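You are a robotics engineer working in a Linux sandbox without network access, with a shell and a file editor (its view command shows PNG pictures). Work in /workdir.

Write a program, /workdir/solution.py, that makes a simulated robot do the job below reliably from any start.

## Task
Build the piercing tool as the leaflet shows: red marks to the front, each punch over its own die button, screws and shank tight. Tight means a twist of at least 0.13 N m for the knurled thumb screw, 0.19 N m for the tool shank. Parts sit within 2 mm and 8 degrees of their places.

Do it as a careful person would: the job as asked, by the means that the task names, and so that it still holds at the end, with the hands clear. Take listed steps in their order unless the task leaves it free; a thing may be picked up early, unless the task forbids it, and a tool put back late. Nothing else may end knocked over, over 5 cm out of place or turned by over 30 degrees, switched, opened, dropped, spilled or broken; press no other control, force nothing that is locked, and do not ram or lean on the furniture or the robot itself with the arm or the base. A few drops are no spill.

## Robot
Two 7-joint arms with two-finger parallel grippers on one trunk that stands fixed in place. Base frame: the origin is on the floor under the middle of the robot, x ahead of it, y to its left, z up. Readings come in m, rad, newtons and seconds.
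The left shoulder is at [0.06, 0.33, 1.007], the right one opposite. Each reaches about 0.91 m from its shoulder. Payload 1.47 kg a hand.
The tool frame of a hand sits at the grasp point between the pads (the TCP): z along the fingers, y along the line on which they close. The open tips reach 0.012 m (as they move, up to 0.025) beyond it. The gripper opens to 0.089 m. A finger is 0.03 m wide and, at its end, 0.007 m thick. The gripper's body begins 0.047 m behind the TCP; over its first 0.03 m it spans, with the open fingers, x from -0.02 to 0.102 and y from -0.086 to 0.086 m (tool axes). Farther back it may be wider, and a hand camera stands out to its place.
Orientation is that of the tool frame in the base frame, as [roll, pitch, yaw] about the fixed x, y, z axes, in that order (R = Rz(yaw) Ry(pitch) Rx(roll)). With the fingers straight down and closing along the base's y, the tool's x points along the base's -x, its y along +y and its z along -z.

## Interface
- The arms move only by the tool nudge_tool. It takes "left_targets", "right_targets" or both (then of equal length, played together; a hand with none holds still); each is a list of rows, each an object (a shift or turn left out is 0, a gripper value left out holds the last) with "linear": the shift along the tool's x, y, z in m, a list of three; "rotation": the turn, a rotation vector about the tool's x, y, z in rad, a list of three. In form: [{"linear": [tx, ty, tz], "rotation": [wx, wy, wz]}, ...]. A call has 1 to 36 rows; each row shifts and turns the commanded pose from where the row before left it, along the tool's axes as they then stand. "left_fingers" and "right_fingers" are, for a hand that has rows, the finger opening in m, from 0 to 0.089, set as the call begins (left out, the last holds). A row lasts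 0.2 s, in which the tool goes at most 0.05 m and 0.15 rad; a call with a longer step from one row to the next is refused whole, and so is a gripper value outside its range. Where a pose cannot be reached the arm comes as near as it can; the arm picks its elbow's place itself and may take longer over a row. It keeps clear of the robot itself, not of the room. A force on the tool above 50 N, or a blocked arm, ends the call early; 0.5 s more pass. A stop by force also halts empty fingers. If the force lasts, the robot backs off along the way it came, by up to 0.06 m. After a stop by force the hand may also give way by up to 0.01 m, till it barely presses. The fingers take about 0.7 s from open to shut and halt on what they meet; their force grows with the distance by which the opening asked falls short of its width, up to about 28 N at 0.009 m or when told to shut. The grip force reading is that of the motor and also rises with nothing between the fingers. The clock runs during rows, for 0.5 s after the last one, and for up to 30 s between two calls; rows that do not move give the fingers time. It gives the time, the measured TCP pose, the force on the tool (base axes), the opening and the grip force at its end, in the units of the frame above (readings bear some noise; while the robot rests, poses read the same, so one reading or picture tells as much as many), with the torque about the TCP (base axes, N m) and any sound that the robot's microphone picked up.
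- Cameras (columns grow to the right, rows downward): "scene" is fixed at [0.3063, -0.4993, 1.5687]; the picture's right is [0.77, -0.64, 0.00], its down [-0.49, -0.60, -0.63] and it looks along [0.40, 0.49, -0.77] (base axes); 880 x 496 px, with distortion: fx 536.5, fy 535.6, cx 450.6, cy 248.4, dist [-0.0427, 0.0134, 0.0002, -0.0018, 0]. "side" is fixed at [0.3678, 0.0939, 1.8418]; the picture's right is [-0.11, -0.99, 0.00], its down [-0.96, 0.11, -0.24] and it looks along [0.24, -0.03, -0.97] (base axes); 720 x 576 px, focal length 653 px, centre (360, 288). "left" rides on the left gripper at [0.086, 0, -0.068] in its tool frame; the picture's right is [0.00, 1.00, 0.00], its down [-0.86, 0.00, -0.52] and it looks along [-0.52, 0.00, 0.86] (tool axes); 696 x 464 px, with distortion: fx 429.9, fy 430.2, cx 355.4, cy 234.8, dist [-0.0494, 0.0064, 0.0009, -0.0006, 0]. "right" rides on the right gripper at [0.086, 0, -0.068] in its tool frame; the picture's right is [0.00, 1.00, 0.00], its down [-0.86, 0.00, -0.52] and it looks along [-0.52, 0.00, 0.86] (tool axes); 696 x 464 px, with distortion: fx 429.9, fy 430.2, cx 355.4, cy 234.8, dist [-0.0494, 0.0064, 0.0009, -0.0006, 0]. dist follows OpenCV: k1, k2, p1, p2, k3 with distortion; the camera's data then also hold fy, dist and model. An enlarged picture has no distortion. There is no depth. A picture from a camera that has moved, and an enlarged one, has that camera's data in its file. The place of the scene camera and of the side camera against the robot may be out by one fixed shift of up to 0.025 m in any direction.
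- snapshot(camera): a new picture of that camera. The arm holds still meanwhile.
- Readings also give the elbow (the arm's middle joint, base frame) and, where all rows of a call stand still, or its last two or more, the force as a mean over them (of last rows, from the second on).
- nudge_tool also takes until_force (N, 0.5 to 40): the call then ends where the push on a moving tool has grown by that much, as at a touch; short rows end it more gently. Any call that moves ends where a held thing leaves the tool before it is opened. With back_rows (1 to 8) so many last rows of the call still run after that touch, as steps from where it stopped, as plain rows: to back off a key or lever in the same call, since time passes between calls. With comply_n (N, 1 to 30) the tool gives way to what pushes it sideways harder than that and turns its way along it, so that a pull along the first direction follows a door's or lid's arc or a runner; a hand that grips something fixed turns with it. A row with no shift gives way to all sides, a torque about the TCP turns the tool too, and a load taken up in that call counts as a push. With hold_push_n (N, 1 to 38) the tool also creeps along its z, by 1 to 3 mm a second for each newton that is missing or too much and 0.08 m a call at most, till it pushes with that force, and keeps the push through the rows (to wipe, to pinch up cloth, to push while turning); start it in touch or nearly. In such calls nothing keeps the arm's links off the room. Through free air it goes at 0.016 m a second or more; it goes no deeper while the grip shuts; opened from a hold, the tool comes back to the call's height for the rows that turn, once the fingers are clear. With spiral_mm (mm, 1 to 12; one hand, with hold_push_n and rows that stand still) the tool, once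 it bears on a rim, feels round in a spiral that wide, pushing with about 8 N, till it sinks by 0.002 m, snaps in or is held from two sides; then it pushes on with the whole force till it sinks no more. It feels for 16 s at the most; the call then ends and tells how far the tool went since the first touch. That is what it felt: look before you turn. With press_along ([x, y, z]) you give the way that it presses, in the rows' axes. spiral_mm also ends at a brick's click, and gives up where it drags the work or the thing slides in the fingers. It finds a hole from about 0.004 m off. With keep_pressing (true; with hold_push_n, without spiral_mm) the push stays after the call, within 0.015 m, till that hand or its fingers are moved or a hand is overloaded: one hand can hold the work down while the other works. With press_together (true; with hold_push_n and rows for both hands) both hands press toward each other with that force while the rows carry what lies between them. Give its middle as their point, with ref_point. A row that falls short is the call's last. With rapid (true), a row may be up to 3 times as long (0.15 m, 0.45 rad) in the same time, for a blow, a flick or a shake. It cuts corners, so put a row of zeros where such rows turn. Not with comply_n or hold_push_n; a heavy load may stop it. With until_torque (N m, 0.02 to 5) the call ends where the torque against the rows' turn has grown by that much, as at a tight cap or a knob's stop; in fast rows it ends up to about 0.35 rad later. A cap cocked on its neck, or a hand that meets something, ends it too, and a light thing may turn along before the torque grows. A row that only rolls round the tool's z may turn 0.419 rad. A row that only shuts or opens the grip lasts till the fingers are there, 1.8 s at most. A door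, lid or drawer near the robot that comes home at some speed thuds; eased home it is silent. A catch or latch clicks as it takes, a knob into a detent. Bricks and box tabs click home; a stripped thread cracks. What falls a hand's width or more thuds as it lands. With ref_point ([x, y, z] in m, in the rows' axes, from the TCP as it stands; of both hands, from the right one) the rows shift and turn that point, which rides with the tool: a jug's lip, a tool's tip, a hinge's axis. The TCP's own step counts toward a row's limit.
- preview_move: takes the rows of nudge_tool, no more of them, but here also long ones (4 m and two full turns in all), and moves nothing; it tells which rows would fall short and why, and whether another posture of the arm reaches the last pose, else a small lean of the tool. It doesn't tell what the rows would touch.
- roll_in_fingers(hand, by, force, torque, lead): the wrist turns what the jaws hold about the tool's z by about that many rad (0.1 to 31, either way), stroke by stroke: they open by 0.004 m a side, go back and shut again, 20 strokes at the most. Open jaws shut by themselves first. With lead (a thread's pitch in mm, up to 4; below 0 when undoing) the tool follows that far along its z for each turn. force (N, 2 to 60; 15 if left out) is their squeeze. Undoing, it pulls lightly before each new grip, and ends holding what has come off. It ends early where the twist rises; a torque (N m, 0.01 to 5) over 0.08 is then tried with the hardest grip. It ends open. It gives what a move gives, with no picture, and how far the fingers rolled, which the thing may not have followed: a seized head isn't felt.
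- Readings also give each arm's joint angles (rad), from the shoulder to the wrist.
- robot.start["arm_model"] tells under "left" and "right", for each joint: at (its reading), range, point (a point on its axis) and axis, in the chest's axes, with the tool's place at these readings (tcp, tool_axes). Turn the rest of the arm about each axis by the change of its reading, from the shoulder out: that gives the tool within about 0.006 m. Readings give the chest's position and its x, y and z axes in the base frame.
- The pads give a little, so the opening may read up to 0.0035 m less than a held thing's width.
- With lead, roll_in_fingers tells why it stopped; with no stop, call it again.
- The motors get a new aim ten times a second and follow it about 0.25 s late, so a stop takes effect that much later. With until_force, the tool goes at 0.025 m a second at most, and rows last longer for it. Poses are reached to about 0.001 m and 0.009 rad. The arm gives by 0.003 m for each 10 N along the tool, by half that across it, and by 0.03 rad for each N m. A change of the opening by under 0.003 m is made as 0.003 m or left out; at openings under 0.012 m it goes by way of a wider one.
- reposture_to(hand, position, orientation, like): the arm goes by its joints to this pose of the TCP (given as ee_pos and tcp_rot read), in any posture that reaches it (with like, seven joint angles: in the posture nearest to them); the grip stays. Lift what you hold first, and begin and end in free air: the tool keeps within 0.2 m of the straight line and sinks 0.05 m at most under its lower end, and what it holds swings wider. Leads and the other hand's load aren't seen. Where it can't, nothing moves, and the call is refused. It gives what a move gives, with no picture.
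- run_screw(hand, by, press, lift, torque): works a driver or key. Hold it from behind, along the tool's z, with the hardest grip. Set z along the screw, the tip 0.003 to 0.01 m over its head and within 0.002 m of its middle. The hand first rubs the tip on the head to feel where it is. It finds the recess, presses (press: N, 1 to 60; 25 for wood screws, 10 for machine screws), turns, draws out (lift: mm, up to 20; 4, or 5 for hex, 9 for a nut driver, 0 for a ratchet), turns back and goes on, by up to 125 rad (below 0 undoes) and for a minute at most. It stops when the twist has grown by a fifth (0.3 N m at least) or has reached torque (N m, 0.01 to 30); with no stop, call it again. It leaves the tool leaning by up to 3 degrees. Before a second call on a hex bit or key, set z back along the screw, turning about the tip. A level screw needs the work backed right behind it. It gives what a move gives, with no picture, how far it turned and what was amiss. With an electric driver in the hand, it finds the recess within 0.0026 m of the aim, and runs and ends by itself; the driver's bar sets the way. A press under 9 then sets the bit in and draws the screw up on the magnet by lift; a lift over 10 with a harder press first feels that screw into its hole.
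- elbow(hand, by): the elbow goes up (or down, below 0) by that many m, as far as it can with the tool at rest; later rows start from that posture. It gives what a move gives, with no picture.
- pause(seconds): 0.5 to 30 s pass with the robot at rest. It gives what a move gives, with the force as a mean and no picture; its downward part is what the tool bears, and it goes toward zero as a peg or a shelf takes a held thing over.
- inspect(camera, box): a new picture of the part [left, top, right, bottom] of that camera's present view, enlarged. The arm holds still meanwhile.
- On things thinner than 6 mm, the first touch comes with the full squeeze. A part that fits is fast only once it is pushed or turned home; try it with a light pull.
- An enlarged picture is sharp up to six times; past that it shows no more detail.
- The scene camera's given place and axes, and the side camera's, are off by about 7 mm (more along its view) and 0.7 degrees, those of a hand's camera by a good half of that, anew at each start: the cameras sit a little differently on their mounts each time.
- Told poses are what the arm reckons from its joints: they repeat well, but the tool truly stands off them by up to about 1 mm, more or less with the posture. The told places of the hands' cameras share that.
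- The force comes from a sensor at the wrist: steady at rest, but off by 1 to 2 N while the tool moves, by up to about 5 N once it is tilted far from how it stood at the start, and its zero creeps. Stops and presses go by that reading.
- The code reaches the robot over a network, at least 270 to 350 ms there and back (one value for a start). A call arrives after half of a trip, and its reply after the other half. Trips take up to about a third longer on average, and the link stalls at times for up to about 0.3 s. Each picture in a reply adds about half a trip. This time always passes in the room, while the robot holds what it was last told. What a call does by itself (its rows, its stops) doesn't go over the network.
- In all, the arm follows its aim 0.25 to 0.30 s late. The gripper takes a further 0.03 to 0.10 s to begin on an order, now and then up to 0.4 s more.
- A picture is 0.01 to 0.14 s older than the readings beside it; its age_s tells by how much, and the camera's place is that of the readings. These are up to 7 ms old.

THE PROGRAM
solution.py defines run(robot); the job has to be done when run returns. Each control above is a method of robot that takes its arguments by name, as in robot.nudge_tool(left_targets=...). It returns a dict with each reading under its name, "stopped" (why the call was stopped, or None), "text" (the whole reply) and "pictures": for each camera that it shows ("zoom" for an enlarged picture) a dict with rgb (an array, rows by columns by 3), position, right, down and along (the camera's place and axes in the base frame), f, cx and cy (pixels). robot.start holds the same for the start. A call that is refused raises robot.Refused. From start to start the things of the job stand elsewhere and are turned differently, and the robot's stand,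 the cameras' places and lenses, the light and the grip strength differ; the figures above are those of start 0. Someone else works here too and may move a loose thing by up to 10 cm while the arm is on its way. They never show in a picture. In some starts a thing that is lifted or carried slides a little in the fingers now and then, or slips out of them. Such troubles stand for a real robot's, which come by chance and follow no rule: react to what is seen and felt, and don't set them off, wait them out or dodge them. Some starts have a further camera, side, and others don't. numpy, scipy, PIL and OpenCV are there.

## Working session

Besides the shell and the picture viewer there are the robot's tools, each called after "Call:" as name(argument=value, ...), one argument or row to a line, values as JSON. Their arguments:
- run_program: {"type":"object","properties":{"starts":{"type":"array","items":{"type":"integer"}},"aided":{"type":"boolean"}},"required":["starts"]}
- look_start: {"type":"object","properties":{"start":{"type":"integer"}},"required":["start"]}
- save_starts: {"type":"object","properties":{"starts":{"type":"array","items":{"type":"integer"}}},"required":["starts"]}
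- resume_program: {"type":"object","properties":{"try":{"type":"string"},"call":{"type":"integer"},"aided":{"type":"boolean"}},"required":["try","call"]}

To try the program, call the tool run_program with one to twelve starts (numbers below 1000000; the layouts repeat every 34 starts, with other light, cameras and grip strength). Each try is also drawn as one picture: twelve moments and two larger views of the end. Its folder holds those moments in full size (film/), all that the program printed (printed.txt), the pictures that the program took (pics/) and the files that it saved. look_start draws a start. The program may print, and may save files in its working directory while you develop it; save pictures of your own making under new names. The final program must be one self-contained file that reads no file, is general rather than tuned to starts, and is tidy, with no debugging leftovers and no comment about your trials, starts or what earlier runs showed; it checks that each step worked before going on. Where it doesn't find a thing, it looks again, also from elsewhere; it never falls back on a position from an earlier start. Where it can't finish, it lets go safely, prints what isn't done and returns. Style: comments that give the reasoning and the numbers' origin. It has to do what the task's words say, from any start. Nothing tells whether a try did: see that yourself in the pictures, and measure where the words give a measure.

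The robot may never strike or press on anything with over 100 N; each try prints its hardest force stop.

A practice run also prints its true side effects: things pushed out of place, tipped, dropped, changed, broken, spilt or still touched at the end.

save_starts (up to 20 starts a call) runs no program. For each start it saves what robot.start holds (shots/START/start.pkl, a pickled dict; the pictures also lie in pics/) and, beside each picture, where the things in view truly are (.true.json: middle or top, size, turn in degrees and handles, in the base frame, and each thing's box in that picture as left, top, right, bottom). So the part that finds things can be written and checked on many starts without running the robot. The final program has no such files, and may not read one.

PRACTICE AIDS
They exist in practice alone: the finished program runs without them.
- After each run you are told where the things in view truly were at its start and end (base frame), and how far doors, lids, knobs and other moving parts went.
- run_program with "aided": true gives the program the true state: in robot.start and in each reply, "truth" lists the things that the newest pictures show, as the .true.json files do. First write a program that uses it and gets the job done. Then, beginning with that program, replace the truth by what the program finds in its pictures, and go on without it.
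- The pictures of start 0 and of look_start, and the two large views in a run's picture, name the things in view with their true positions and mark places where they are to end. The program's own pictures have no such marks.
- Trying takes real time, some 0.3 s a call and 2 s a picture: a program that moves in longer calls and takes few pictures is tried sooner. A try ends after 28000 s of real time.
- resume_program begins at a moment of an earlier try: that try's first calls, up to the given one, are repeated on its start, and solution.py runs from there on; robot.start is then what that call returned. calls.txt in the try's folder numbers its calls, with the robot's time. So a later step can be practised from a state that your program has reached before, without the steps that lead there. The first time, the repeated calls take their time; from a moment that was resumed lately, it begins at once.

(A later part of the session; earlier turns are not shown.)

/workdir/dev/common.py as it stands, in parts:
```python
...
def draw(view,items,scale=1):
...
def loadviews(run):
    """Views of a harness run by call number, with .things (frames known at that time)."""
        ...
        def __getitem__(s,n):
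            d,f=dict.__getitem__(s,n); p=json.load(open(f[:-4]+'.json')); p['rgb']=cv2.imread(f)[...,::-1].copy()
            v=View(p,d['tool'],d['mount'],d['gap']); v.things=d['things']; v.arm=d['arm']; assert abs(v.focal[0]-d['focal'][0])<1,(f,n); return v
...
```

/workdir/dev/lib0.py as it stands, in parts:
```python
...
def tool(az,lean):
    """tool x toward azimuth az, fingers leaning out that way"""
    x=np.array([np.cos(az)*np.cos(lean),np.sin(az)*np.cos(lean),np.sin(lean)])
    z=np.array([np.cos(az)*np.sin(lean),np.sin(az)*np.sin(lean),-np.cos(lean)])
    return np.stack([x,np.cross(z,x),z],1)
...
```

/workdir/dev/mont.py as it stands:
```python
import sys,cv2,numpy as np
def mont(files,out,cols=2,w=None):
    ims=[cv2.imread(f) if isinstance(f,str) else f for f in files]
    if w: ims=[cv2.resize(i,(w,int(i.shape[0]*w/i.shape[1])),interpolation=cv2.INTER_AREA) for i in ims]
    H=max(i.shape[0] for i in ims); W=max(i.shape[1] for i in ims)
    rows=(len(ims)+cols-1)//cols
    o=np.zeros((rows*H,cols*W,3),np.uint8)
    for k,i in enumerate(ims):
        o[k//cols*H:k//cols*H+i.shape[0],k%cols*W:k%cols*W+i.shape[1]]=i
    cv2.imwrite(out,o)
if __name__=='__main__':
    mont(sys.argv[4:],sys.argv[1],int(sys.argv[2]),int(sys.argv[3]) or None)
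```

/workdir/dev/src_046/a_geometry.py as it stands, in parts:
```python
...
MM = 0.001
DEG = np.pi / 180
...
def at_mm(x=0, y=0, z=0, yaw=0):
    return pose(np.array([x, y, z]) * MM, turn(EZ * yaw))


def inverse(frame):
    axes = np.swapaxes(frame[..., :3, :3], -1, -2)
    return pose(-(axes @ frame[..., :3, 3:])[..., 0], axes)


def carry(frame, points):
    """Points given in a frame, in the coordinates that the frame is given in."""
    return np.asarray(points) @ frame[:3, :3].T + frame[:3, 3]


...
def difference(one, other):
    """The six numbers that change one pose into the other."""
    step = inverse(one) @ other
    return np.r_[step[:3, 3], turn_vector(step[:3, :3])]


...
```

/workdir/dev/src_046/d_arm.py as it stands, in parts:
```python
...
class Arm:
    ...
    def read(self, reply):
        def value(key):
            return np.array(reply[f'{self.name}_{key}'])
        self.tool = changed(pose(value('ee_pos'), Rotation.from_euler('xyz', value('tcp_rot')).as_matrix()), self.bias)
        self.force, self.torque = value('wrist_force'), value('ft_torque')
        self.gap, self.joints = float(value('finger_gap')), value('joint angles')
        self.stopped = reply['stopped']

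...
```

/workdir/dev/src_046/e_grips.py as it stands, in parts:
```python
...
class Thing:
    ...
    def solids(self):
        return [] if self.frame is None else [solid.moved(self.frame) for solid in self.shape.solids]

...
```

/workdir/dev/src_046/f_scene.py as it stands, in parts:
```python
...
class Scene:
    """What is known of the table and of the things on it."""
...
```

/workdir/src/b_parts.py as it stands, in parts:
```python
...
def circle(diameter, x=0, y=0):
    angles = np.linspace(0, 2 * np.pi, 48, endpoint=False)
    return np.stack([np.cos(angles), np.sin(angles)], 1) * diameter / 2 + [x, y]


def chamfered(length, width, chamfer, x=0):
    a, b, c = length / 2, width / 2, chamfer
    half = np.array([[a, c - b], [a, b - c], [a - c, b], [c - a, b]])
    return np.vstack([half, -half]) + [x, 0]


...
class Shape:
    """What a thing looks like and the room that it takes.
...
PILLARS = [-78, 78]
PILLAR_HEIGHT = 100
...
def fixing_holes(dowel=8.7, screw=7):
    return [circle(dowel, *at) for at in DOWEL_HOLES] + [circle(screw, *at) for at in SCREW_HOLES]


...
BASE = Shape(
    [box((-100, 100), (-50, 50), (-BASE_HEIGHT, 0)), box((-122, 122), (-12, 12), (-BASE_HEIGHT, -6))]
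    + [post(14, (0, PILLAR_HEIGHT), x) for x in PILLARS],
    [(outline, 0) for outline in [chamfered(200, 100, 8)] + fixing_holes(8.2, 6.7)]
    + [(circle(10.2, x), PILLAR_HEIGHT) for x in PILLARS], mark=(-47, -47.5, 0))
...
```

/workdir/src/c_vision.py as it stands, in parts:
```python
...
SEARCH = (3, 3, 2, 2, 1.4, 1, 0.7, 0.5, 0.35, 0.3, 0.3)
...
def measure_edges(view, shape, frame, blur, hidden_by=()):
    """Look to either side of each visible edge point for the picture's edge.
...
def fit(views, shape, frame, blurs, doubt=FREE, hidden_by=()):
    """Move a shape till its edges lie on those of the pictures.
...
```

```bash
cd /workdir && cat > dev/m80.py <<'E'
exec(open('/workdir/dev/common.py').read())
import re
for run,ns in (('runs/048_start0',(110,117,165,173,177)),('runs/041_start3',(275,284)),('runs/045_start5',(726,1122,1300))):
    V=loadviews(run); sc=Scene()
    for n in ns:
        d=dict.__getitem__(V,n)[0]; view=V[n]
        for k,f in view.things.items(): sc.things[k].frame=f
        part=sc.things[d['held']]; part.frame=view.tool@d['in_hand']; g=sc.things[part.guide]; o=[]
        for x in (0,-3,-1.5,1.5,3):
            f=fit([view],g.shape,g.frame@at_mm(x),SEARCH[4:]+(0.2,),(1*MM,1*MM,0.5*MM,1e-4,1e-4,0.3*DEG),sc.solids(g)); dd=difference(g.frame,f.frame)*1e3
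            pts,ac,fo,w,_=measure_edges(view,g.shape,f.frame,0.2*MM,view.fingers+sc.solids(g)); c=(ac@g.frame[:3,0])**2
            o.append('%.1f,%.1f:%.2f sd%.2f n%d cross %.1f/%.1f |'%(dd[0],dd[1],f.support,np.sqrt(f.spread[0,0])*1e3,len(w),(c*w).sum(),c.sum()))
        print(run[5:8],n,part.name,g.name,'\n   ',*o)
E
OMP_NUM_THREADS=1 python3 dev/m80.py; cat src/b_parts.py
```

```text
048 110 packing plate base 
    -0.4,-0.2:0.82 sd0.09 n79 cross 29.4/35.3 | -2.5,-0.1:0.52 sd0.25 n78 cross 8.1/35.2 | -0.5,-0.2:0.82 sd0.10 n79 cross 29.5/35.3 | 1.3,-0.1:0.53 sd0.15 n86 cross 12.3/39.0 | 3.2,-0.1:0.37 sd0.26 n89 cross 4.2/39.2 |
048 117 packing plate base 
    -0.6,-0.1:0.83 sd0.09 n87 cross 28.0/33.2 | -2.8,0.0:0.55 sd0.30 n84 cross 5.1/32.7 | -0.6,-0.1:0.82 sd0.10 n87 cross 27.4/33.2 | 1.0,-0.0:0.56 sd0.18 n99 cross 10.6/38.5 | 3.3,-0.0:0.50 sd0.17 n100 cross 9.0/35.8 |
048 165 die plate base 
    -0.4,0.0:0.87 sd0.29 n22 cross 3.4/4.9 | -3.0,0.1:0.72 sd0.38 n26 cross 3.5/5.9 | -1.7,0.1:0.81 sd0.27 n24 cross 2.9/5.6 | 1.5,0.1:0.88 sd1.00 n16 cross 0.0/0.0 | 3.0,0.1:0.96 sd1.00 n16 cross 0.0/0.0 |
048 173 die plate base 
    -0.1,-0.1:0.91 sd0.64 n49 cross 0.3/0.7 | -3.0,-0.1:0.87 sd0.32 n52 cross 1.6/2.7 | -1.5,-0.1:0.89 sd0.97 n50 cross 0.1/0.7 | 1.4,-0.1:0.90 sd0.94 n49 cross 0.1/0.8 | 3.0,-0.1:0.90 sd0.74 n49 cross 0.1/0.8 |
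048 177 die plate base 
    -0.0,-0.2:0.90 sd0.67 n50 cross 0.3/1.0 | -3.1,-0.2:0.86 sd0.27 n55 cross 3.2/4.6 | -1.5,-0.2:0.88 sd0.98 n51 cross 0.1/1.0 | 1.5,-0.2:0.88 sd0.97 n50 cross 0.1/1.0 | 3.0,-0.2:0.90 sd0.65 n50 cross 0.3/1.0 |
041 275 stripper plate base 
    0.3,0.5:0.78 sd0.38 n86 cross 5.6/9.7 | -2.6,0.5:0.69 sd0.25 n85 cross 5.1/10.2 | -1.3,0.5:0.72 sd0.32 n84 cross 3.6/10.0 | 1.5,0.5:0.86 sd0.21 n85 cross 8.4/9.6 | 1.9,0.5:0.83 sd0.28 n85 cross 7.4/9.5 |
041 284 stripper plate base 
    -0.0,0.4:0.79 sd0.38 n86 cross 4.0/9.0 | -2.8,0.4:0.77 sd0.25 n86 cross 6.7/9.4 | -1.1,0.4:0.80 sd0.31 n85 cross 5.0/9.1 | 1.6,0.4:0.89 sd0.24 n86 cross 7.6/8.8 | 1.9,0.4:0.87 sd0.26 n86 cross 7.1/8.8 |
045 726 left thumb screw stripper plate 
    0.9,-0.1:0.76 sd0.08 n129 cross 40.9/49.0 | -3.2,-0.2:0.34 sd0.28 n130 cross 5.0/50.1 | -0.9,-0.1:0.43 sd0.18 n139 cross 11.5/56.3 | 1.0,-0.2:0.77 sd0.09 n130 cross 41.8/49.0 | 2.0,-0.1:0.53 sd0.18 n128 cross 16.2/48.1 |
045 1122 square punch punch holder 
    -0.3,-0.6:0.31 sd0.23 n104 cross 5.1/40.4 | -3.1,-0.5:0.60 sd0.10 n98 cross 24.9/35.4 | -2.5,-0.6:0.56 sd0.15 n99 cross 19.1/36.0 | 1.4,-0.6:0.25 sd0.26 n105 cross 3.5/42.1 | 3.1,-0.7:0.22 sd0.27 n101 cross 8.2/42.0 |
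045 1300 oblong punch punch holder 
    -0.1,-0.4:0.45 sd0.20 n94 cross 8.5/38.6 | -2.8,-0.2:0.86 sd0.11 n89 cross 27.6/32.5 | -2.7,-0.3:0.81 sd0.11 n90 cross 25.7/33.5 | 1.4,-0.4:0.39 sd0.23 n92 cross 6.1/36.9 | 3.1,-0.4:0.34 sd0.27 n100 cross 4.0/39.7 |


# ---------------------------------------------------------------- the parts
# Measures are in mm, taken from enlarged pictures of the parts. In the frame of
# a part x runs to the right and y to the rear as the leaflet shows it; the
# origin is the middle of its underside (of the top face for the base and the tray).

def circle(diameter, x=0, y=0):
    angles = np.linspace(0, 2 * np.pi, 48, endpoint=False)
    return np.stack([np.cos(angles), np.sin(angles)], 1) * diameter / 2 + [x, y]


def chamfered(length, width, chamfer, x=0):
    a, b, c = length / 2, width / 2, chamfer
    half = np.array([[a, c - b], [a, b - c], [a - c, b], [c - a, b]])
    return np.vstack([half, -half]) + [x, 0]


def flatted(diameter, flat, x=0):
    """A circle with a flat at its front, as the die buttons and their seats have."""
    points = circle(diameter, x)
    points[:, 1] = np.maximum(points[:, 1], -flat)
    return points


def profile(kind, play, x=0):
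    """The cutting profile of a punch, widened all round by play."""
    corners, radius = {'round': ([[0, 0]], 5), 'oblong': ([[0, 3], [0, -3]], 3),
                       'square': ([[4, 4], [-4, 4], [-4, -4], [4, -4]], 0.5),
                       'triangular': ([[0, 4.3], [-4.2, -3.2], [4.2, -3.2]], 0.8)}[kind]
    points = (np.array(corners)[:, None] + circle(2 * (radius + play))).reshape(-1, 2)
    return cv2.convexHull(points.astype(np.float32))[:, 0] + np.array([x, 0.0])


def straight_sides(outline):
    """The ends of an outline's straight sides."""
    sides = np.stack([outline, np.roll(outline, 1, 0)], 1)
    return list(sides[np.linalg.norm(sides[:, 0] - sides[:, 1], axis=1) > 4])


def ribbed(diameter, heights, upright):
    """Points and directions of the ribs on a round wall: a knurl's upright ones, or a spring's coils."""
    points = np.vstack([np.insert(circle(diameter)[::2], 2, z, 1) for z in heights]) * MM
    return points, np.tile(EZ, (len(points), 1)) if upright else unit(np.cross(EZ, points))


RED, WARM, GREY, BLUE, BLACK = range(5)


class Shape:
    """What a thing looks like and the room that it takes.

    loops: (outline, height) of level edges, the top one first. walls: (outline, low, high)
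    of upright walls, which show their two sides and the near half of their lower edge.
    mark: the middle of the red mark. hue: the colour of its top, and of its walls.
    lines: the ends of short, straight edges on the top, which tell how it is turned.
    grain: ribs, whose direction is known but not their place.
    """

    def __init__(self, solids, loops, walls=(), mark=None, hue=GREY, lines=(), grain=()):
        self.solids, self.walls, self.hue, self.grain = solids, walls, hue, grain
        self.lines = [np.insert(ends, 2, loops[0][1], 1) * MM for ends in lines]
        self.mark = None if mark is None else (mark + np.outer([-3, 0, 3], EX)) * MM
        points, tangents, index = [], [], []
        for number, (corners, z) in enumerate(list(loops) + [wall[:2] for wall in walls]):
            closed = np.vstack([corners, corners[:1]])
            run = np.r_[0, np.cumsum(np.linalg.norm(np.diff(closed, axis=0), axis=1))]
            # Long outlines are sampled more thinly, so that the holes keep their say.
            count = int(np.clip(run[-1] / 1.5, 24, 130))
            where = (np.arange(count) + 0.5) * run[-1] / count
            on = [np.stack([np.interp(where + ahead, run, closed[:, 0]),
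                            np.interp(where + ahead, run, closed[:, 1]), 0 * where + z], 1)
                  for ahead in (0, -0.3, 0.3)]
            points.append(on[0] * MM)
            tangents.append(unit(on[2] - on[1]))
            index.append(np.full(count, number))
        self.points, self.tangents, self.loop = map(np.concatenate, (points, tangents, index))
        self.under = self.loop >= len(loops)
        self.hull = np.vstack([solid.surface(np.inf) for solid in solids])
        self.skin = np.vstack([solid.surface(8 * MM) for solid in solids])
        self.middle = (self.hull.min(0) + self.hull.max(0)) / 2
        # Points that show its colour: a small part may be seen from any side.
        rim = self.loop == 0
        self.face = (0.3 * self.middle + 0.7 * self.skin if walls else
                     self.points[rim] + 3 * MM * np.cross(EZ, self.tangents[rim]))

    def edges(self, eye):
        """Points, directions and loop numbers of the edges that are turned to the eye."""
        facing = (np.cross(self.tangents, EZ) * (eye - self.points)).sum(1) > 0
        keep = ~self.under | facing | (eye[2] < self.points[:, 2])
        points, tangents, loops = [self.points[keep]], [self.tangents[keep]], [self.loop[keep]]
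        for number, (corners, low, high) in enumerate(self.walls):
            sight = (corners - eye[:2] / MM) @ [1, 1j]
            angles = np.angle(sight / sight.mean())
            if np.ptp(angles) < 2:
                heights = np.arange(low + 0.7, high, 1.4)
                for corner in corners[[angles.argmin(), angles.argmax()]]:
                    points.append((np.r_[corner, 0] + heights[:, None] * EZ) * MM)
                    tangents.append(np.tile(EZ, (len(heights), 1)))
                    loops.append(np.full(len(heights), -1 - number))
        return np.vstack(points), np.vstack(tangents), np.concatenate(loops)


STATIONS = {'round': -43, 'square': -20, 'oblong': 20, 'triangular': 43}
DOWEL_HOLES = [(-31, -19), (49, 19)]
SCREW_HOLES = [(-31, 19), (31, -19)]
PILLARS = [-78, 78]
PILLAR_HEIGHT = 100
BASE_HEIGHT = 22
TRAY_HEIGHT = 24


def plate(length, width, height, chamfer, holes, marked=True, solids=(), loops=(), hue=GREY):
    faces = [(outline, height) for outline in [chamfered(length, width, chamfer)] + holes]
    body = box((-length / 2, length / 2), (-width / 2, width / 2), (0, height))
    return Shape([body, *solids], faces + list(loops),
                 mark=(-47, 2.5 - width / 2, height) if marked else None, hue=hue)


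def fixing_holes(dowel=8.7, screw=7):
    return [circle(dowel, *at) for at in DOWEL_HOLES] + [circle(screw, *at) for at in SCREW_HOLES]


def stand(length, width, rail_x, rail_length):
    """A board with two rails, on which plates wait."""
    rails = [box((x - 4, x + 4), (-rail_length / 2, rail_length / 2), (6, 18)) for x in (-rail_x, rail_x)]
    return Shape([box((-length / 2, length / 2), (-width / 2, width / 2), (0, 6))] + rails,
                 [(chamfered(length, width, 4), 6)]
                 + [(chamfered(8, rail_length, 0.1, x), 18) for x in (-rail_x, rail_x)], hue=WARM)


BASE = Shape(
    [box((-100, 100), (-50, 50), (-BASE_HEIGHT, 0)), box((-122, 122), (-12, 12), (-BASE_HEIGHT, -6))]
    + [post(14, (0, PILLAR_HEIGHT), x) for x in PILLARS],
    [(outline, 0) for outline in [chamfered(200, 100, 8)] + fixing_holes(8.2, 6.7)]
    + [(circle(10.2, x), PILLAR_HEIGHT) for x in PILLARS], mark=(-47, -47.5, 0))
PACKING = plate(116, 56, 6, 2, fixing_holes(8.8, 7.1) + [circle(13.5, x) for x in STATIONS.values()])
DIE = plate(116, 56, 13, 2, fixing_holes() + [flatted(18.7, 7.3, x) for x in STATIONS.values()])
STRIPPER = plate(116, 56, 12, 2, fixing_holes() + [profile(k, 0.75, x) for k, x in STATIONS.items()],
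                 hue=WARM)
HOLDER = plate(190, 46, 12, 6,
               [circle(14.5, x) for x in PILLARS] + [profile(k, 0.3, x) for k, x in STATIONS.items()],
               solids=[post(10, (12, 34))], loops=[(circle(9), 34)])
BACKING = plate(190, 36, 8, 6, [circle(15.3, x) for x in PILLARS] + [circle(11.4)], marked=False)
RACK = stand(116, 336, 39, 326)
STAND = stand(120, 60, 41, 46)

DOWEL = Shape([post(8, (2, 45)), post(6, (0, 47))], [(circle(6), 47), (circle(8), 45), (circle(6), 0)],
              [(circle(8), 2, 45)])
SCREW = Shape([post(19.3, (36, 52)), post(6, (0, 36))], [(circle(19.3), 52)],
              [(circle(19.3), 36, 52), (circle(6), 1.5, 36)], hue=BLACK)
# The top coil shows its outline at the middle of the wire, which stands 2.5 mm higher.
SPRING = Shape([post(25.6, (0, 53.5)), post(1, (53.5, 56), -10), post(1, (53.5, 56), 10)],
               [(circle(25.6), 53.5), (circle(16), 53.5)], [(circle(25.6), 2.5, 53.5)],
               hue=WARM, grain=[ribbed(25.6, range(5, 55, 5), False)])
# Its lower end is knurled and has the threaded hole.
SHANK = Shape([post(25, (0, 38.5)), post(21, (38.5, 42))], [(circle(21), 42), (circle(10), 0)],
              [(circle(25), 0, 11), (circle(25), 11, 38.5)], grain=[ribbed(25, range(2, 11, 2), True)])
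COLOURS = dict(zip(STATIONS, (GREY, WARM, BLUE, BLACK)))
# A button's lower end is stepped.
BUTTONS = {kind: Shape([post(17.4, (1.5, 13), y=0.3), post(14, (0, 13))],
                       [(flatted(17.8, 6.9), 13), (profile(kind, 0.5), 13),
                        (flatted(16.2, 6.1), 0), (profile(kind, 0.7), 0)], [(flatted(18, 7), 1.5, 13)],
                       hue=hue, lines=[[(-4.8, -6.9), (4.8, -6.9)]] + straight_sides(profile(kind, 0.6)))
           for kind, hue in COLOURS.items()}
PUNCHES = {kind: Shape([post(15.9, (44, 51.2)), post(6, (0, 44)), post(14.4, (51.2, 52))],
                       [(circle(14.4), 52), (circle(15.9), 51.2)],
                       [(circle(15.9), 44, 51.2), (profile(kind, 0), 1.5, 44)], hue=hue)
           for kind, hue in COLOURS.items()}

# Where the small parts wait on the tray; the long ones stand 18 mm deep in holes.
COLUMNS = [-75, -25, 25, 75]
TRAY_PLACES = {
    **{f'{kind} die button': (x, -110, 0) for kind, x in zip(STATIONS, COLUMNS)},
    **{f'{kind} punch': (x, -50, -18) for kind, x in zip(STATIONS, COLUMNS)},
    'left dowel pin': (-75, 5, -18), 'right dowel pin': (-25, 5, -18),
    'left thumb screw': (25, 5, -18), 'right thumb screw': (75, 5, -18),
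    'left die spring': (-75, 65, 0), 'right die spring': (-17, 65, 0), 'tool shank': (40, 65, 0)}
TRAY = Shape([box((-100, 100), (-140, 140), (-TRAY_HEIGHT, 0))], [(chamfered(200, 280, 4), 0)])
# The leaflet is known by its foot; it leans back by 29 degrees.
LEAFLET = Shape([box((-225, 225), (0, 100), (0, 310)).moved(pose(axes=turn(-29 * DEG * EX)))],
                [(np.array([[-213, 0], [213, 0]]), 0)])
LEAFLET.face = np.linspace([-0.213, 0.008, 0], [0.213, 0.008, 0], 40)


# ---------------------------------------------------------------- the hand
OPEN = 0.089


def tip_reach(gap):
    """How far the fingertips are beyond the TCP: they swing on links of 55 mm."""
    return (np.sqrt(55 ** 2 - (gap / MM / 2 - 9) ** 2) - 30) * MM


def finger_solids(gap):
    """The fingers and their links in the tool's frame, as the other hand's camera shows them."""
    inner, tip = gap / MM / 2, tip_reach(gap) / MM
    elbow = 59 + 0.38 * (gap / MM - 18) - inner
    pieces = [(15.2, (-0.2, 3), (-42, 0.3)), (16.3, (2, 7), (-42, -1)), (10, (7, 14), (-42, -4)),
              (9, (14, 20), (-45, -22)), (15, (2, 18), (-65, -37)), (8, (14, 32), (-68, -45)),
              (8, (30, elbow), (-90, -55))]
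    return [box((-x, x), side * np.add(y, inner), np.add(z, tip)) for x, y, z in pieces for side in (-1, 1)]


# The two edges of each open pad that the hand camera sees against the room, in a
# frame between the pads with y toward the tips.
PADS = Shape([box((-15, 15), (-19, 19), (z, 1.06 * z)) for z in (-44.45, 44.45)],
             [(np.array(edge), z) for z in (-44.45, 44.45) for edge in ([[-15, 2], [-15, 16]], [[-12, 19], [12, 19]])])
PADS_ON_TOOL = pose(EZ * (tip_reach(OPEN) - 19 * MM), turn(EX * np.pi / 2))
# The gripper's body, its plug, the camera and the wrist, whose knuckle may stand to any side.
HAND_BODY = [box((-23, 31), (-53, 53), (-75, -44)), box((-38, 38), (-53, 53), (-150, -75)),
             box((-59, -30), (-19, 19), (-118, -76)), box((68, 106), (-15, 15), (-110, -60)),
             post(100, (-200, -150)), post(240, (-295, -200))]
BODY_POINTS = np.vstack([solid.surface(22 * MM if solid.round else 11 * MM) for solid in HAND_BODY])


def hand_points(*gaps):
    """Points all over the hand, closer together than the thinnest obstacle, with the fingers at each gap."""
    return np.vstack([BODY_POINTS] + [solid.surface(7 * MM) for gap in gaps for solid in finger_solids(gap)])
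```

```bash
cd /workdir && cat > dev/m81.py <<'E'
exec(open('/workdir/dev/common.py').read())
import re
def mk(d): return Shape(BASE.solids,[(outline, 0) for outline in [chamfered(200, 100, 8)] + fixing_holes(8.2, 6.7)+[circle(d,x) for x in PILLARS]]+ [(circle(10.2, x), PILLAR_HEIGHT) for x in PILLARS], mark=(-47, -47.5, 0))
B2=mk(14.2); ims=[]
for run in sys.argv[1:]:
    V=loadviews(run); sc=Scene()
    for l in open(run+'/log.txt'):
        m=re.match(r'(\d+) guide (.*)',l)
        if not m: continue
        n=int(m[1]); d=dict.__getitem__(V,n)[0]
        if sc.things[d['held']].guide!='base' : continue
        view=V[n]
        for k,f in view.things.items(): sc.things[k].frame=f
        part=sc.things[d['held']]; part.frame=view.tool@d['in_hand']; g=sc.things[part.guide]; o=[]
        if np.linalg.norm((part.frame-g.frame)[:2,3])>0.1: continue
        for sh in (BASE,B2):
            fits=[fit([view],sh,g.frame@at_mm(x),SEARCH[4:]+(0.2,),(1*MM,1*MM,0.5*MM,1e-4,1e-4,0.3*DEG),sc.solids(g)) for x in (0,-3,-1.5,1.5,3)]
            ev=[]
            for f in fits:
                pts,ac,fo,w,lp=measure_edges(view,sh,f.frame,0.2*MM,view.fingers+sc.solids(g)); ev.append((w-0.5).sum())
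            f=fits[np.argmax(np.array(ev)+[3,0,0,0,0])]; dd=difference(g.frame,f.frame)*1e3
            pts,ac,fo,w,lp=measure_edges(view,sh,f.frame,0.3*MM,view.fingers+sc.solids(g)); foot=(lp==5)|(lp==6)
            out=np.sign(((pts-carry(f.frame,np.array([np.sign(carry(inverse(f.frame),pts)[:,0])*0.078,0*w,0*w]).T))*ac).sum(1))
            o.append('%5.1f,%5.1f:%.2f sd%.2f n%3d'%(dd[0],dd[1],f.support,np.sqrt(f.spread[0,0])*1e3,len(w))+(' foot %d %.2f %.2f'%(foot.sum(),w[foot].mean(),(fo*out)[foot].mean()*1e3) if sh is B2 and foot.any() else ''))
        print(run[5:8],'%4d'%n,'%-16s'%part.name,d['arm'][0],' | '.join(o))
        if part.is_plate and n<400 and len(ims)<6 and n%2: ims.append(draw(view,[(B2,f.frame,sc.solids(g))]))
while len(ims)<6: ims.append(ims[0]*0)
cv2.imwrite('v/m.png',np.vstack([np.hstack(ims[:3]),np.hstack(ims[3:6])]))
E
OMP_NUM_THREADS=1 python3 dev/m81.py runs/041_start3 runs/045_start5 runs/048_start0 runs/048_start2 2>&1 | grep -v Warn | cut -c1-130
```

```text
041   49 left dowel pin   r  -0.2, -0.3:0.79 sd0.09 n185 |  -0.2, -0.3:0.77 sd0.08 n217 foot 32 0.73 -0.16
041   73 right dowel pin  l  -0.3,  0.4:0.87 sd0.08 n129 |  -0.3,  0.4:0.85 sd0.08 n143 foot 15 0.62 -0.27
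041   77 right dowel pin  l  -0.1,  0.1:0.68 sd0.20 n 43 |   0.2,  0.1:0.66 sd0.17 n 60 foot 15 0.84 -0.12
041   96 packing plate    l   1.3,  0.4:0.83 sd0.21 n 87 |   1.3,  0.4:0.83 sd0.21 n 87
041  102 packing plate    l   0.0,  0.5:0.68 sd0.61 n 33 |   0.0,  0.5:0.68 sd0.61 n 33
041  116 die plate        l  -0.4,  0.5:0.91 sd0.24 n 29 |  -0.0,  0.5:0.84 sd0.17 n 41 foot 12 0.86 0.06
041  127 die plate        l  -0.6,  0.2:0.92 sd0.21 n 32 |  -0.1,  0.2:0.85 sd0.16 n 42 foot 12 0.93 0.00
041  131 die plate        l   0.1,  0.3:0.90 sd0.65 n 54 |  -0.1,  0.3:0.91 sd0.15 n 67 foot 13 0.94 -0.00
041  141 die plate        l  -0.1,  0.4:0.90 sd0.65 n 54 |  -0.1,  0.4:0.90 sd0.16 n 67 foot 13 0.94 -0.01
041  275 stripper plate   l   1.5,  0.5:0.86 sd0.21 n 85 |   1.5,  0.5:0.86 sd0.21 n 85
041  284 stripper plate   l   1.6,  0.4:0.89 sd0.24 n 86 |   1.6,  0.4:0.89 sd0.24 n 86
041  287 stripper plate   l   0.0,  0.5:0.85 sd1.00 n 26 |   0.0,  0.5:0.85 sd1.00 n 26
041  291 stripper plate   l   0.0,  0.6:0.86 sd1.00 n 27 |   0.0,  0.6:0.86 sd1.00 n 27
041  594 left die spring  l  -0.3,  0.9:0.92 sd0.24 n 85 |  -0.3,  0.9:0.90 sd0.24 n 92 foot 8 0.64 -0.29
041  598 left die spring  l   0.1,  0.8:0.94 sd0.15 n 72 |   0.1,  0.8:0.91 sd0.15 n 76 foot 4 0.55 0.01
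041  608 left die spring  l   0.4,  0.9:0.94 sd0.14 n 74 |   0.4,  0.9:0.90 sd0.14 n 80 foot 6 0.45 -0.12
041  629 right die spring r  -0.3, -0.1:0.96 sd0.16 n 71 |  -0.3, -0.1:0.90 sd0.15 n 87 foot 16 0.64 -0.37
041  635 right die spring r  -0.2, -0.3:0.94 sd0.18 n 57 |  -0.2, -0.3:0.86 sd0.17 n 74 foot 16 0.57 -0.37
041  650 punch holder     l  -0.4,  0.5:0.85 sd0.27 n 54 |  -0.4,  0.5:0.85 sd0.27 n 54
041  656 punch holder     l  -0.4,  0.5:0.85 sd0.26 n 53 |  -0.4,  0.5:0.85 sd0.26 n 53
041  758 backing plate    r   0.3, -0.3:0.88 sd0.32 n 40 |   0.3, -0.3:0.88 sd0.32 n 40
041  770 backing plate    r   0.4, -0.1:0.91 sd0.24 n 42 |   0.4, -0.1:0.91 sd0.24 n 42
041  791 tool shank       r  -0.2, -0.2:0.83 sd0.13 n 89 |  -0.2, -0.2:0.83 sd0.13 n 89
041  794 tool shank       r  -0.5, -0.3:0.77 sd0.14 n 82 |  -0.5, -0.3:0.77 sd0.14 n 82
045  573 stripper plate   l   0.3, -0.1:0.83 sd0.14 n 55 |   0.3, -0.0:0.81 sd0.14 n 70 foot 15 0.72 -0.37
045  582 stripper plate   l   0.4,  0.2:0.93 sd0.14 n 61 |   0.5,  0.2:0.89 sd0.14 n 76 foot 15 0.76 -0.19
045  849 left die spring  l   2.0,  0.5:0.86 sd0.12 n 95 |   2.1,  0.6:0.80 sd0.12 n116 foot 21 0.57 -0.36
045  854 left die spring  l   1.8,  0.5:0.87 sd0.13 n 78 |   1.9,  0.6:0.82 sd0.13 n 97 foot 19 0.62 -0.21
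045  930 right die spring r  -1.1,  0.5:0.91 sd0.14 n 61 |  -1.1,  0.5:0.91 sd0.14 n 61
045  933 right die spring r  -0.7,  0.3:0.91 sd0.13 n 54 |  -0.7,  0.3:0.91 sd0.13 n 54
045  980 punch holder     l   0.2,  1.0:0.84 sd0.88 n 16 |   0.2,  1.0:0.84 sd0.88 n 16
045  985 punch holder     l   1.5,  0.9:0.94 sd0.29 n 18 |   1.5,  0.9:0.94 sd0.29 n 18
045 1541 backing plate    r  -0.4,  0.2:0.89 sd0.44 n 42 |  -0.4,  0.2:0.89 sd0.44 n 42
045 1545 backing plate    r  -0.3,  0.1:0.92 sd0.23 n 45 |  -0.3,  0.1:0.92 sd0.23 n 45
045 1592 tool shank       r  -1.7, -0.2:0.83 sd0.21 n104 |  -1.7, -0.2:0.83 sd0.21 n104
045 1598 tool shank       r  -1.4, -0.1:0.75 sd0.20 n 76 |  -1.4, -0.1:0.75 sd0.20 n 76
048   49 left dowel pin   r  -0.0, -0.4:0.72 sd0.10 n192 |   0.1, -0.4:0.74 sd0.09 n224 foot 32 0.73 -0.08
048   55 left dowel pin   r  -0.8,  0.2:0.63 sd0.20 n 66 |  -0.0, -0.3:0.58 sd0.12 n 75 foot 3 0.86 0.05
048   72 right dowel pin  l   0.3,  0.7:0.81 sd0.08 n120 |   0.3,  0.7:0.79 sd0.08 n126 foot 6 0.69 -0.22
048   81 right dowel pin  l   0.3,  0.6:0.86 sd0.18 n 29 |   0.4,  0.5:0.77 sd0.15 n 47 foot 15 0.86 -0.13
048  110 packing plate    l  -0.4, -0.2:0.82 sd0.09 n 79 |  -0.4, -0.2:0.82 sd0.09 n 79
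048  117 packing plate    l  -0.6, -0.1:0.83 sd0.09 n 87 |  -0.6, -0.1:0.83 sd0.09 n 87
048  165 die plate        l  -0.4,  0.0:0.87 sd0.29 n 22 |   0.3,  0.0:0.79 sd0.16 n 34 foot 14 0.86 -0.00
048  173 die plate        l  -0.1, -0.1:0.91 sd0.64 n 49 |   0.1, -0.1:0.90 sd0.17 n 61 foot 12 0.90 -0.02
048  177 die plate        l  -0.0, -0.2:0.90 sd0.67 n 50 |   0.1, -0.2:0.87 sd0.18 n 63 foot 13 0.81 -0.08
048  180 die plate        l  -0.0,  0.0:0.91 sd0.71 n 49 |   0.1,  0.0:0.90 sd0.18 n 61 foot 12 0.86 -0.06
048  184 die plate        l  -0.0, -0.1:0.89 sd0.67 n 50 |   0.1, -0.1:0.89 sd0.18 n 61 foot 11 0.88 -0.05
048  191 die plate        l  -0.1, -0.2:0.91 sd0.72 n 50 |   0.2, -0.2:0.90 sd0.16 n 64 foot 13 0.89 -0.03
048  196 die plate        l  -0.1, -0.2:0.90 sd0.79 n 50 |  -0.1, -0.2:0.88 sd0.19 n 62 foot 12 0.82 -0.09
048  204 die plate        l  -0.0,  0.1:0.91 sd0.72 n 50 |   0.1,  0.1:0.91 sd0.17 n 62 foot 12 0.93 -0.02
048  212 die plate        l  -0.1, -0.3:0.90 sd0.63 n 50 |  -0.1, -0.3:0.88 sd0.18 n 62 foot 12 0.82 0.00
048  222 die plate        l  -0.3, -0.3:0.82 sd0.38 n 23 |   0.1, -0.3:0.81 sd0.17 n 34 foot 13 0.88 0.02
048  228 die plate        l  -0.0,  0.0:0.89 sd0.70 n 49 |  -0.0,  0.0:0.90 sd0.18 n 61 foot 12 0.84 -0.06
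048  234 die plate        l  -0.1, -0.1:0.91 sd0.65 n 50 |  -0.0, -0.1:0.88 sd0.17 n 63 foot 13 0.81 -0.08
048  237 die plate        l  -0.0, -0.1:0.91 sd0.80 n 50 |   0.0, -0.1:0.88 sd0.18 n 63 foot 13 0.81 -0.07
048  242 die plate        l  -0.1, -0.3:0.90 sd0.65 n 51 |  -0.1, -0.2:0.87 sd0.19 n 63 foot 12 0.78 -0.08
048  249 die plate        l  -0.1,  0.0:0.91 sd0.67 n 50 |  -0.2,  0.0:0.90 sd0.16 n 63 foot 13 0.89 0.01
048  253 die plate        l  -0.1, -0.1:0.88 sd0.80 n 50 |  -0.2, -0.1:0.86 sd0.19 n 62 foot 12 0.75 -0.05
048  259 die plate        l  -0.0, -0.2:0.90 sd0.57 n 51 |  -0.0, -0.2:0.90 sd0.17 n 63 foot 12 0.90 0.00
048  266 die plate        l  -0.2,  0.1:0.90 sd0.70 n 49 |  -0.2,  0.1:0.90 sd0.17 n 61 foot 12 0.87 -0.01
048  293 die plate        l  -0.2, -0.1:0.77 sd0.42 n 24 |   0.1, -0.1:0.78 sd0.16 n 37 foot 13 0.89 -0.02
048  296 die plate        l  -0.0, -0.0:0.89 sd0.79 n 50 |  -0.0, -0.0:0.88 sd0.17 n 61 foot 12 0.89 -0.01
048  301 die plate        l  -0.2, -0.1:0.91 sd0.72 n 49 |   0.0, -0.1:0.89 sd0.19 n 62 foot 13 0.83 -0.03
048  304 die plate        l  -0.0, -0.1:0.90 sd0.77 n 50 |  -0.1, -0.1:0.87 sd0.21 n 63 foot 13 0.78 0.00
048  315 die plate        l  -0.1,  0.0:0.89 sd0.76 n 52 |  -0.1,  0.0:0.89 sd0.18 n 63 foot 11 0.92 -0.01
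048  320 die plate        l  -0.1, -0.0:0.91 sd0.74 n 49 |  -0.0, -0.0:0.92 sd0.16 n 61 foot 12 0.96 0.00
048  327 die plate        l  -0.0, -0.2:0.89 sd0.78 n 50 |  -0.1, -0.2:0.88 sd0.18 n 62 foot 12 0.86 -0.02
048  334 die plate        l  -0.1, -0.1:0.87 sd0.70 n 53 |   0.0, -0.1:0.88 sd0.17 n 65 foot 12 0.91 -0.02
048  343 die plate        l  -0.0, -0.1:0.90 sd0.67 n 49 |   0.0, -0.1:0.91 sd0.16 n 61 foot 12 0.90 -0.00
048  352 die plate        l  -0.3, -0.2:0.84 sd0.39 n 24 |   0.1, -0.2:0.81 sd0.16 n 37 foot 13 0.89 0.01
048  362 die plate        l  -0.1, -0.3:0.89 sd0.76 n 49 |  -0.1, -0.3:0.90 sd0.19 n 60 foot 11 0.88 -0.02
048  365 die plate        l  -0.0, -0.0:0.91 sd0.82 n 48 |   0.1, -0.0:0.90 sd0.18 n 59 foot 11 0.88 -0.03
048  368 die plate        l   0.0,  0.0:0.90 sd0.65 n 50 |  -0.1,  0.0:0.89 sd0.18 n 61 foot 11 0.89 -0.01
048  376 die plate        l  -0.2,  0.0:0.89 sd0.85 n 50 |  -0.2,  0.0:0.88 sd0.20 n 61 foot 11 0.83 -0.06
048  386 die plate        l  -0.1, -0.1:0.90 sd0.74 n 49 |  -0.1, -0.1:0.89 sd0.18 n 61 foot 12 0.85 -0.05
048  393 die plate        l  -0.1, -0.1:0.89 sd0.86 n 50 |  -0.2, -0.1:0.89 sd0.19 n 61 foot 11 0.84 -0.07
048  400 die plate        l  -0.1, -0.0:0.88 sd0.76 n 52 |  -0.2, -0.0:0.88 sd0.17 n 64 foot 12 0.88 -0.01
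048  408 die plate        l  -0.0, -0.1:0.90 sd0.66 n 50 |   0.0, -0.1:0.88 sd0.18 n 62 foot 12 0.81 -0.07
048  417 die plate        l  -0.2, -0.1:0.88 sd0.27 n 22 |   0.1, -0.1:0.84 sd0.19 n 32 foot 12 0.84 0.01
048  423 die plate        l  -0.1,  0.0:0.90 sd0.82 n 50 |  -0.2,  0.0:0.88 sd0.21 n 63 foot 12 0.81 -0.00
048  426 die plate        l  -0.1, -0.2:0.90 sd0.82 n 51 |  -0.2, -0.2:0.89 sd0.19 n 61 foot 11 0.84 0.02
048  434 die plate        l   0.0,  0.0:0.91 sd0.67 n 49 |   0.0,  0.0:0.89 sd0.19 n 61 foot 12 0.85 -0.05
048  444 die plate        l  -0.1,  0.1:0.91 sd0.70 n 49 |  -0.2,  0.1:0.90 sd0.19 n 60 foot 11 0.85 -0.06
048  451 die plate        l   0.0,  0.1:0.90 sd0.82 n 49 |  -0.2,  0.1:0.90 sd0.17 n 62 foot 12 0.92 -0.01
048  458 die plate        l  -0.1, -0.2:0.90 sd0.65 n 50 |  -0.1, -0.2:0.89 sd0.19 n 61 foot 11 0.85 -0.07
048  466 die plate        l  -0.1,  0.0:0.90 sd0.65 n 51 |  -0.2,  0.0:0.88 sd0.20 n 63 foot 12 0.79 0.06
048  475 die plate        l  -0.2,  0.0:0.90 sd0.73 n 50 |  -0.2,  0.0:0.87 sd0.20 n 62 foot 12 0.77 -0.00
048  496 die plate        l  -0.2, -0.3:0.83 sd0.44 n 22 |   0.1, -0.4:0.85 sd0.16 n 32 foot 13 0.92 0.00
048  500 die plate        l   0.1, -0.2:0.90 sd0.81 n 49 |  -0.1, -0.2:0.89 sd0.17 n 63 foot 13 0.89 -0.00
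048  512 die plate        l  -0.1, -0.1:0.90 sd0.78 n 50 |  -0.2, -0.1:0.89 sd0.18 n 63 foot 13 0.87 -0.01
048  515 die plate        l  -0.2, -0.1:0.90 sd0.75 n 50 |  -0.2, -0.1:0.89 sd0.20 n 62 foot 12 0.84 0.00
048  522 die plate        l  -0.1, -0.1:0.90 sd0.60 n 50 |  -0.2, -0.1:0.88 sd0.19 n 62 foot 12 0.83 -0.07
048  530 die plate        l  -0.2, -0.0:0.91 sd0.75 n 49 |   0.0, -0.0:0.90 sd0.16 n 62 foot 13 0.92 -0.02
048  537 die plate        l  -0.0, -0.0:0.91 sd0.73 n 50 |  -0.2, -0.0:0.88 sd0.20 n 62 foot 12 0.81 0.00
048  545 die plate        l  -0.0, -0.0:0.87 sd0.97 n 52 |  -0.3, -0.0:0.87 sd0.18 n 65 foot 12 0.91 0.02
048  553 die plate        l  -0.2, -0.0:0.91 sd0.66 n 50 |  -0.2, -0.0:0.89 sd0.17 n 63 foot 13 0.83 -0.06
048  560 die plate        l  -0.3, -0.2:0.85 sd0.37 n 24 |   0.2, -0.2:0.83 sd0.17 n 35 foot 13 0.92 -0.00
048  569 die plate        l  -0.1, -0.1:0.90 sd0.86 n 49 |  -0.3, -0.1:0.90 sd0.18 n 62 foot 13 0.86 -0.03
048  574 die plate        l  -0.1, -0.0:0.90 sd0.68 n 49 |  -0.0, -0.0:0.88 sd0.18 n 62 foot 13 0.78 -0.05
048  577 die plate        l  -0.1, -0.0:0.90 sd0.63 n 50 |  -0.0, -0.0:0.88 sd0.18 n 62 foot 12 0.82 -0.07
048  584 die plate        l   0.0,  0.0:0.90 sd0.74 n 50 |  -0.1,  0.0:0.89 sd0.19 n 62 foot 12 0.83 -0.06
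048  592 die plate        l  -0.0,  0.0:0.90 sd0.76 n 50 |  -0.2,  0.0:0.89 sd0.15 n 63 foot 13 0.88 0.00
048  597 die plate        l  -0.1,  0.1:0.90 sd0.79 n 50 |  -0.2,  0.1:0.88 sd0.19 n 62 foot 12 0.80 -0.07
048  605 die plate        l  -0.0, -0.0:0.89 sd0.65 n 50 |  -0.1, -0.0:0.88 sd0.19 n 62 foot 12 0.85 0.01
048  613 die plate        l  -0.2, -0.2:0.91 sd0.72 n 49 |  -0.3, -0.2:0.91 sd0.17 n 61 foot 12 0.93 -0.00
048  623 die plate        l  -1.1, -0.0:0.87 sd0.25 n 26 |   0.0, -0.0:0.78 sd0.18 n 36 foot 13 0.86 0.02
048  630 die plate        l   0.0,  0.0:0.89 sd0.82 n 50 |  -0.2,  0.0:0.87 sd0.21 n 62 foot 12 0.79 0.00
048  633 die plate        l  -0.0, -0.1:0.89 sd0.89 n 51 |  -0.2, -0.1:0.88 sd0.19 n 62 foot 12 0.83 -0.02
048  636 die plate        l  -0.1, -0.2:0.89 sd0.86 n 51 |  -0.3, -0.2:0.88 sd0.21 n 62 foot 12 0.82 -0.02
048  640 die plate        l  -0.2, -0.3:0.86 sd0.35 n 54 |  -0.2, -0.3:0.86 sd0.17 n 64 foot 10 0.84 0.02
048  647 die plate        l  -0.1, -0.0:0.90 sd0.68 n 51 |  -0.2, -0.0:0.89 sd0.17 n 63 foot 12 0.88 -0.04
048  651 die plate        l  -0.1, -0.1:0.91 sd0.61 n 50 |  -0.2, -0.1:0.89 sd0.19 n 61 foot 11 0.82 -0.09
048  658 die plate        l  -0.1, -0.1:0.88 sd0.73 n 52 |  -0.1, -0.0:0.88 sd0.19 n 63 foot 11 0.88 -0.01
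048  666 die plate        l  -0.2, -0.0:0.92 sd0.72 n 49 |  -0.3, -0.0:0.89 sd0.20 n 61 foot 12 0.81 0.01
048   49 left dowel pin   r  -0.2, -0.7:0.87 sd0.08 n185 |  -0.2, -0.7:0.86 sd0.07 n218 foot 33 0.77 -0.15
048   55 left dowel pin   r  -0.4, -0.6:0.83 sd0.13 n 70 |  -0.4, -0.6:0.83 sd0.12 n 72 foot 2 0.93 0.01
048   74 right dowel pin  l   0.2,  0.5:0.78 sd0.10 n113 |   0.2,  0.5:0.77 sd0.10 n122 foot 9 0.64 -0.23
048   77 right dowel pin  l  -0.3,  0.1:0.91 sd0.14 n 34 |  -0.3,  0.1:0.83 sd0.13 n 50 foot 16 0.83 -0.12
048   93 packing plate    l  -0.1,  0.2:0.81 sd0.09 n 87 |  -0.1,  0.2:0.81 sd0.09 n 87
048   97 packing plate    l  -0.5,  0.1:0.77 sd0.09 n 83 |  -0.5,  0.1:0.79 sd0.09 n 88 foot 5 0.85 -0.14
048  114 die plate        l  -0.5,  0.0:0.84 sd0.10 n 69 |  -0.5,  0.0:0.84 sd0.10 n 69
048  122 die plate        l  -0.5,  0.2:0.81 sd0.12 n 80 |  -0.5,  0.2:0.81 sd0.12 n 80
048  247 stripper plate   l  -0.4,  0.2:0.91 sd0.15 n 42 |  -0.3,  0.2:0.86 sd0.16 n 51 foot 9 0.80 -0.04
048  253 stripper plate   l  -0.0,  0.2:0.86 sd0.37 n 52 |  -0.2,  0.2:0.84 sd0.17 n 63 foot 10 0.89 0.04
048  561 left die spring  r   0.1, -0.5:0.95 sd0.10 n 78 |   0.2, -0.5:0.90 sd0.09 n 99 foot 21 0.73 -0.23
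048  566 left die spring  r   0.1, -0.6:0.95 sd0.10 n 67 |   0.1, -0.6:0.92 sd0.09 n 84 foot 17 0.79 -0.16
048  580 right die spring r  -0.1, -0.4:0.97 sd0.15 n 67 |   0.0, -0.4:0.94 sd0.14 n 83 foot 16 0.81 -0.28
048  583 right die spring r  -0.2, -0.3:0.96 sd0.18 n 50 |  -0.1, -0.3:0.91 sd0.18 n 67 foot 16 0.80 -0.26
048  614 punch holder     l   0.1,  0.2:0.87 sd0.24 n 54 |   0.1,  0.2:0.87 sd0.24 n 54
048  619 punch holder     l   0.1,  0.2:0.85 sd0.23 n 53 |   0.1,  0.2:0.85 sd0.23 n 53
048  735 backing plate    l   0.0,  0.4:0.92 sd0.28 n 55 |   0.0,  0.4:0.92 sd0.28 n 55
048  743 backing plate    l   0.0,  0.2:0.92 sd0.23 n 55 |   0.0,  0.2:0.92 sd0.23 n 55
048  763 tool shank       r  -0.2, -0.3:0.85 sd0.11 n 86 |  -0.2, -0.3:0.85 sd0.11 n 86
048  767 tool shank       r  -0.1, -0.4:0.82 sd0.13 n 82 |  -0.1, -0.4:0.82 sd0.13 n 82
```

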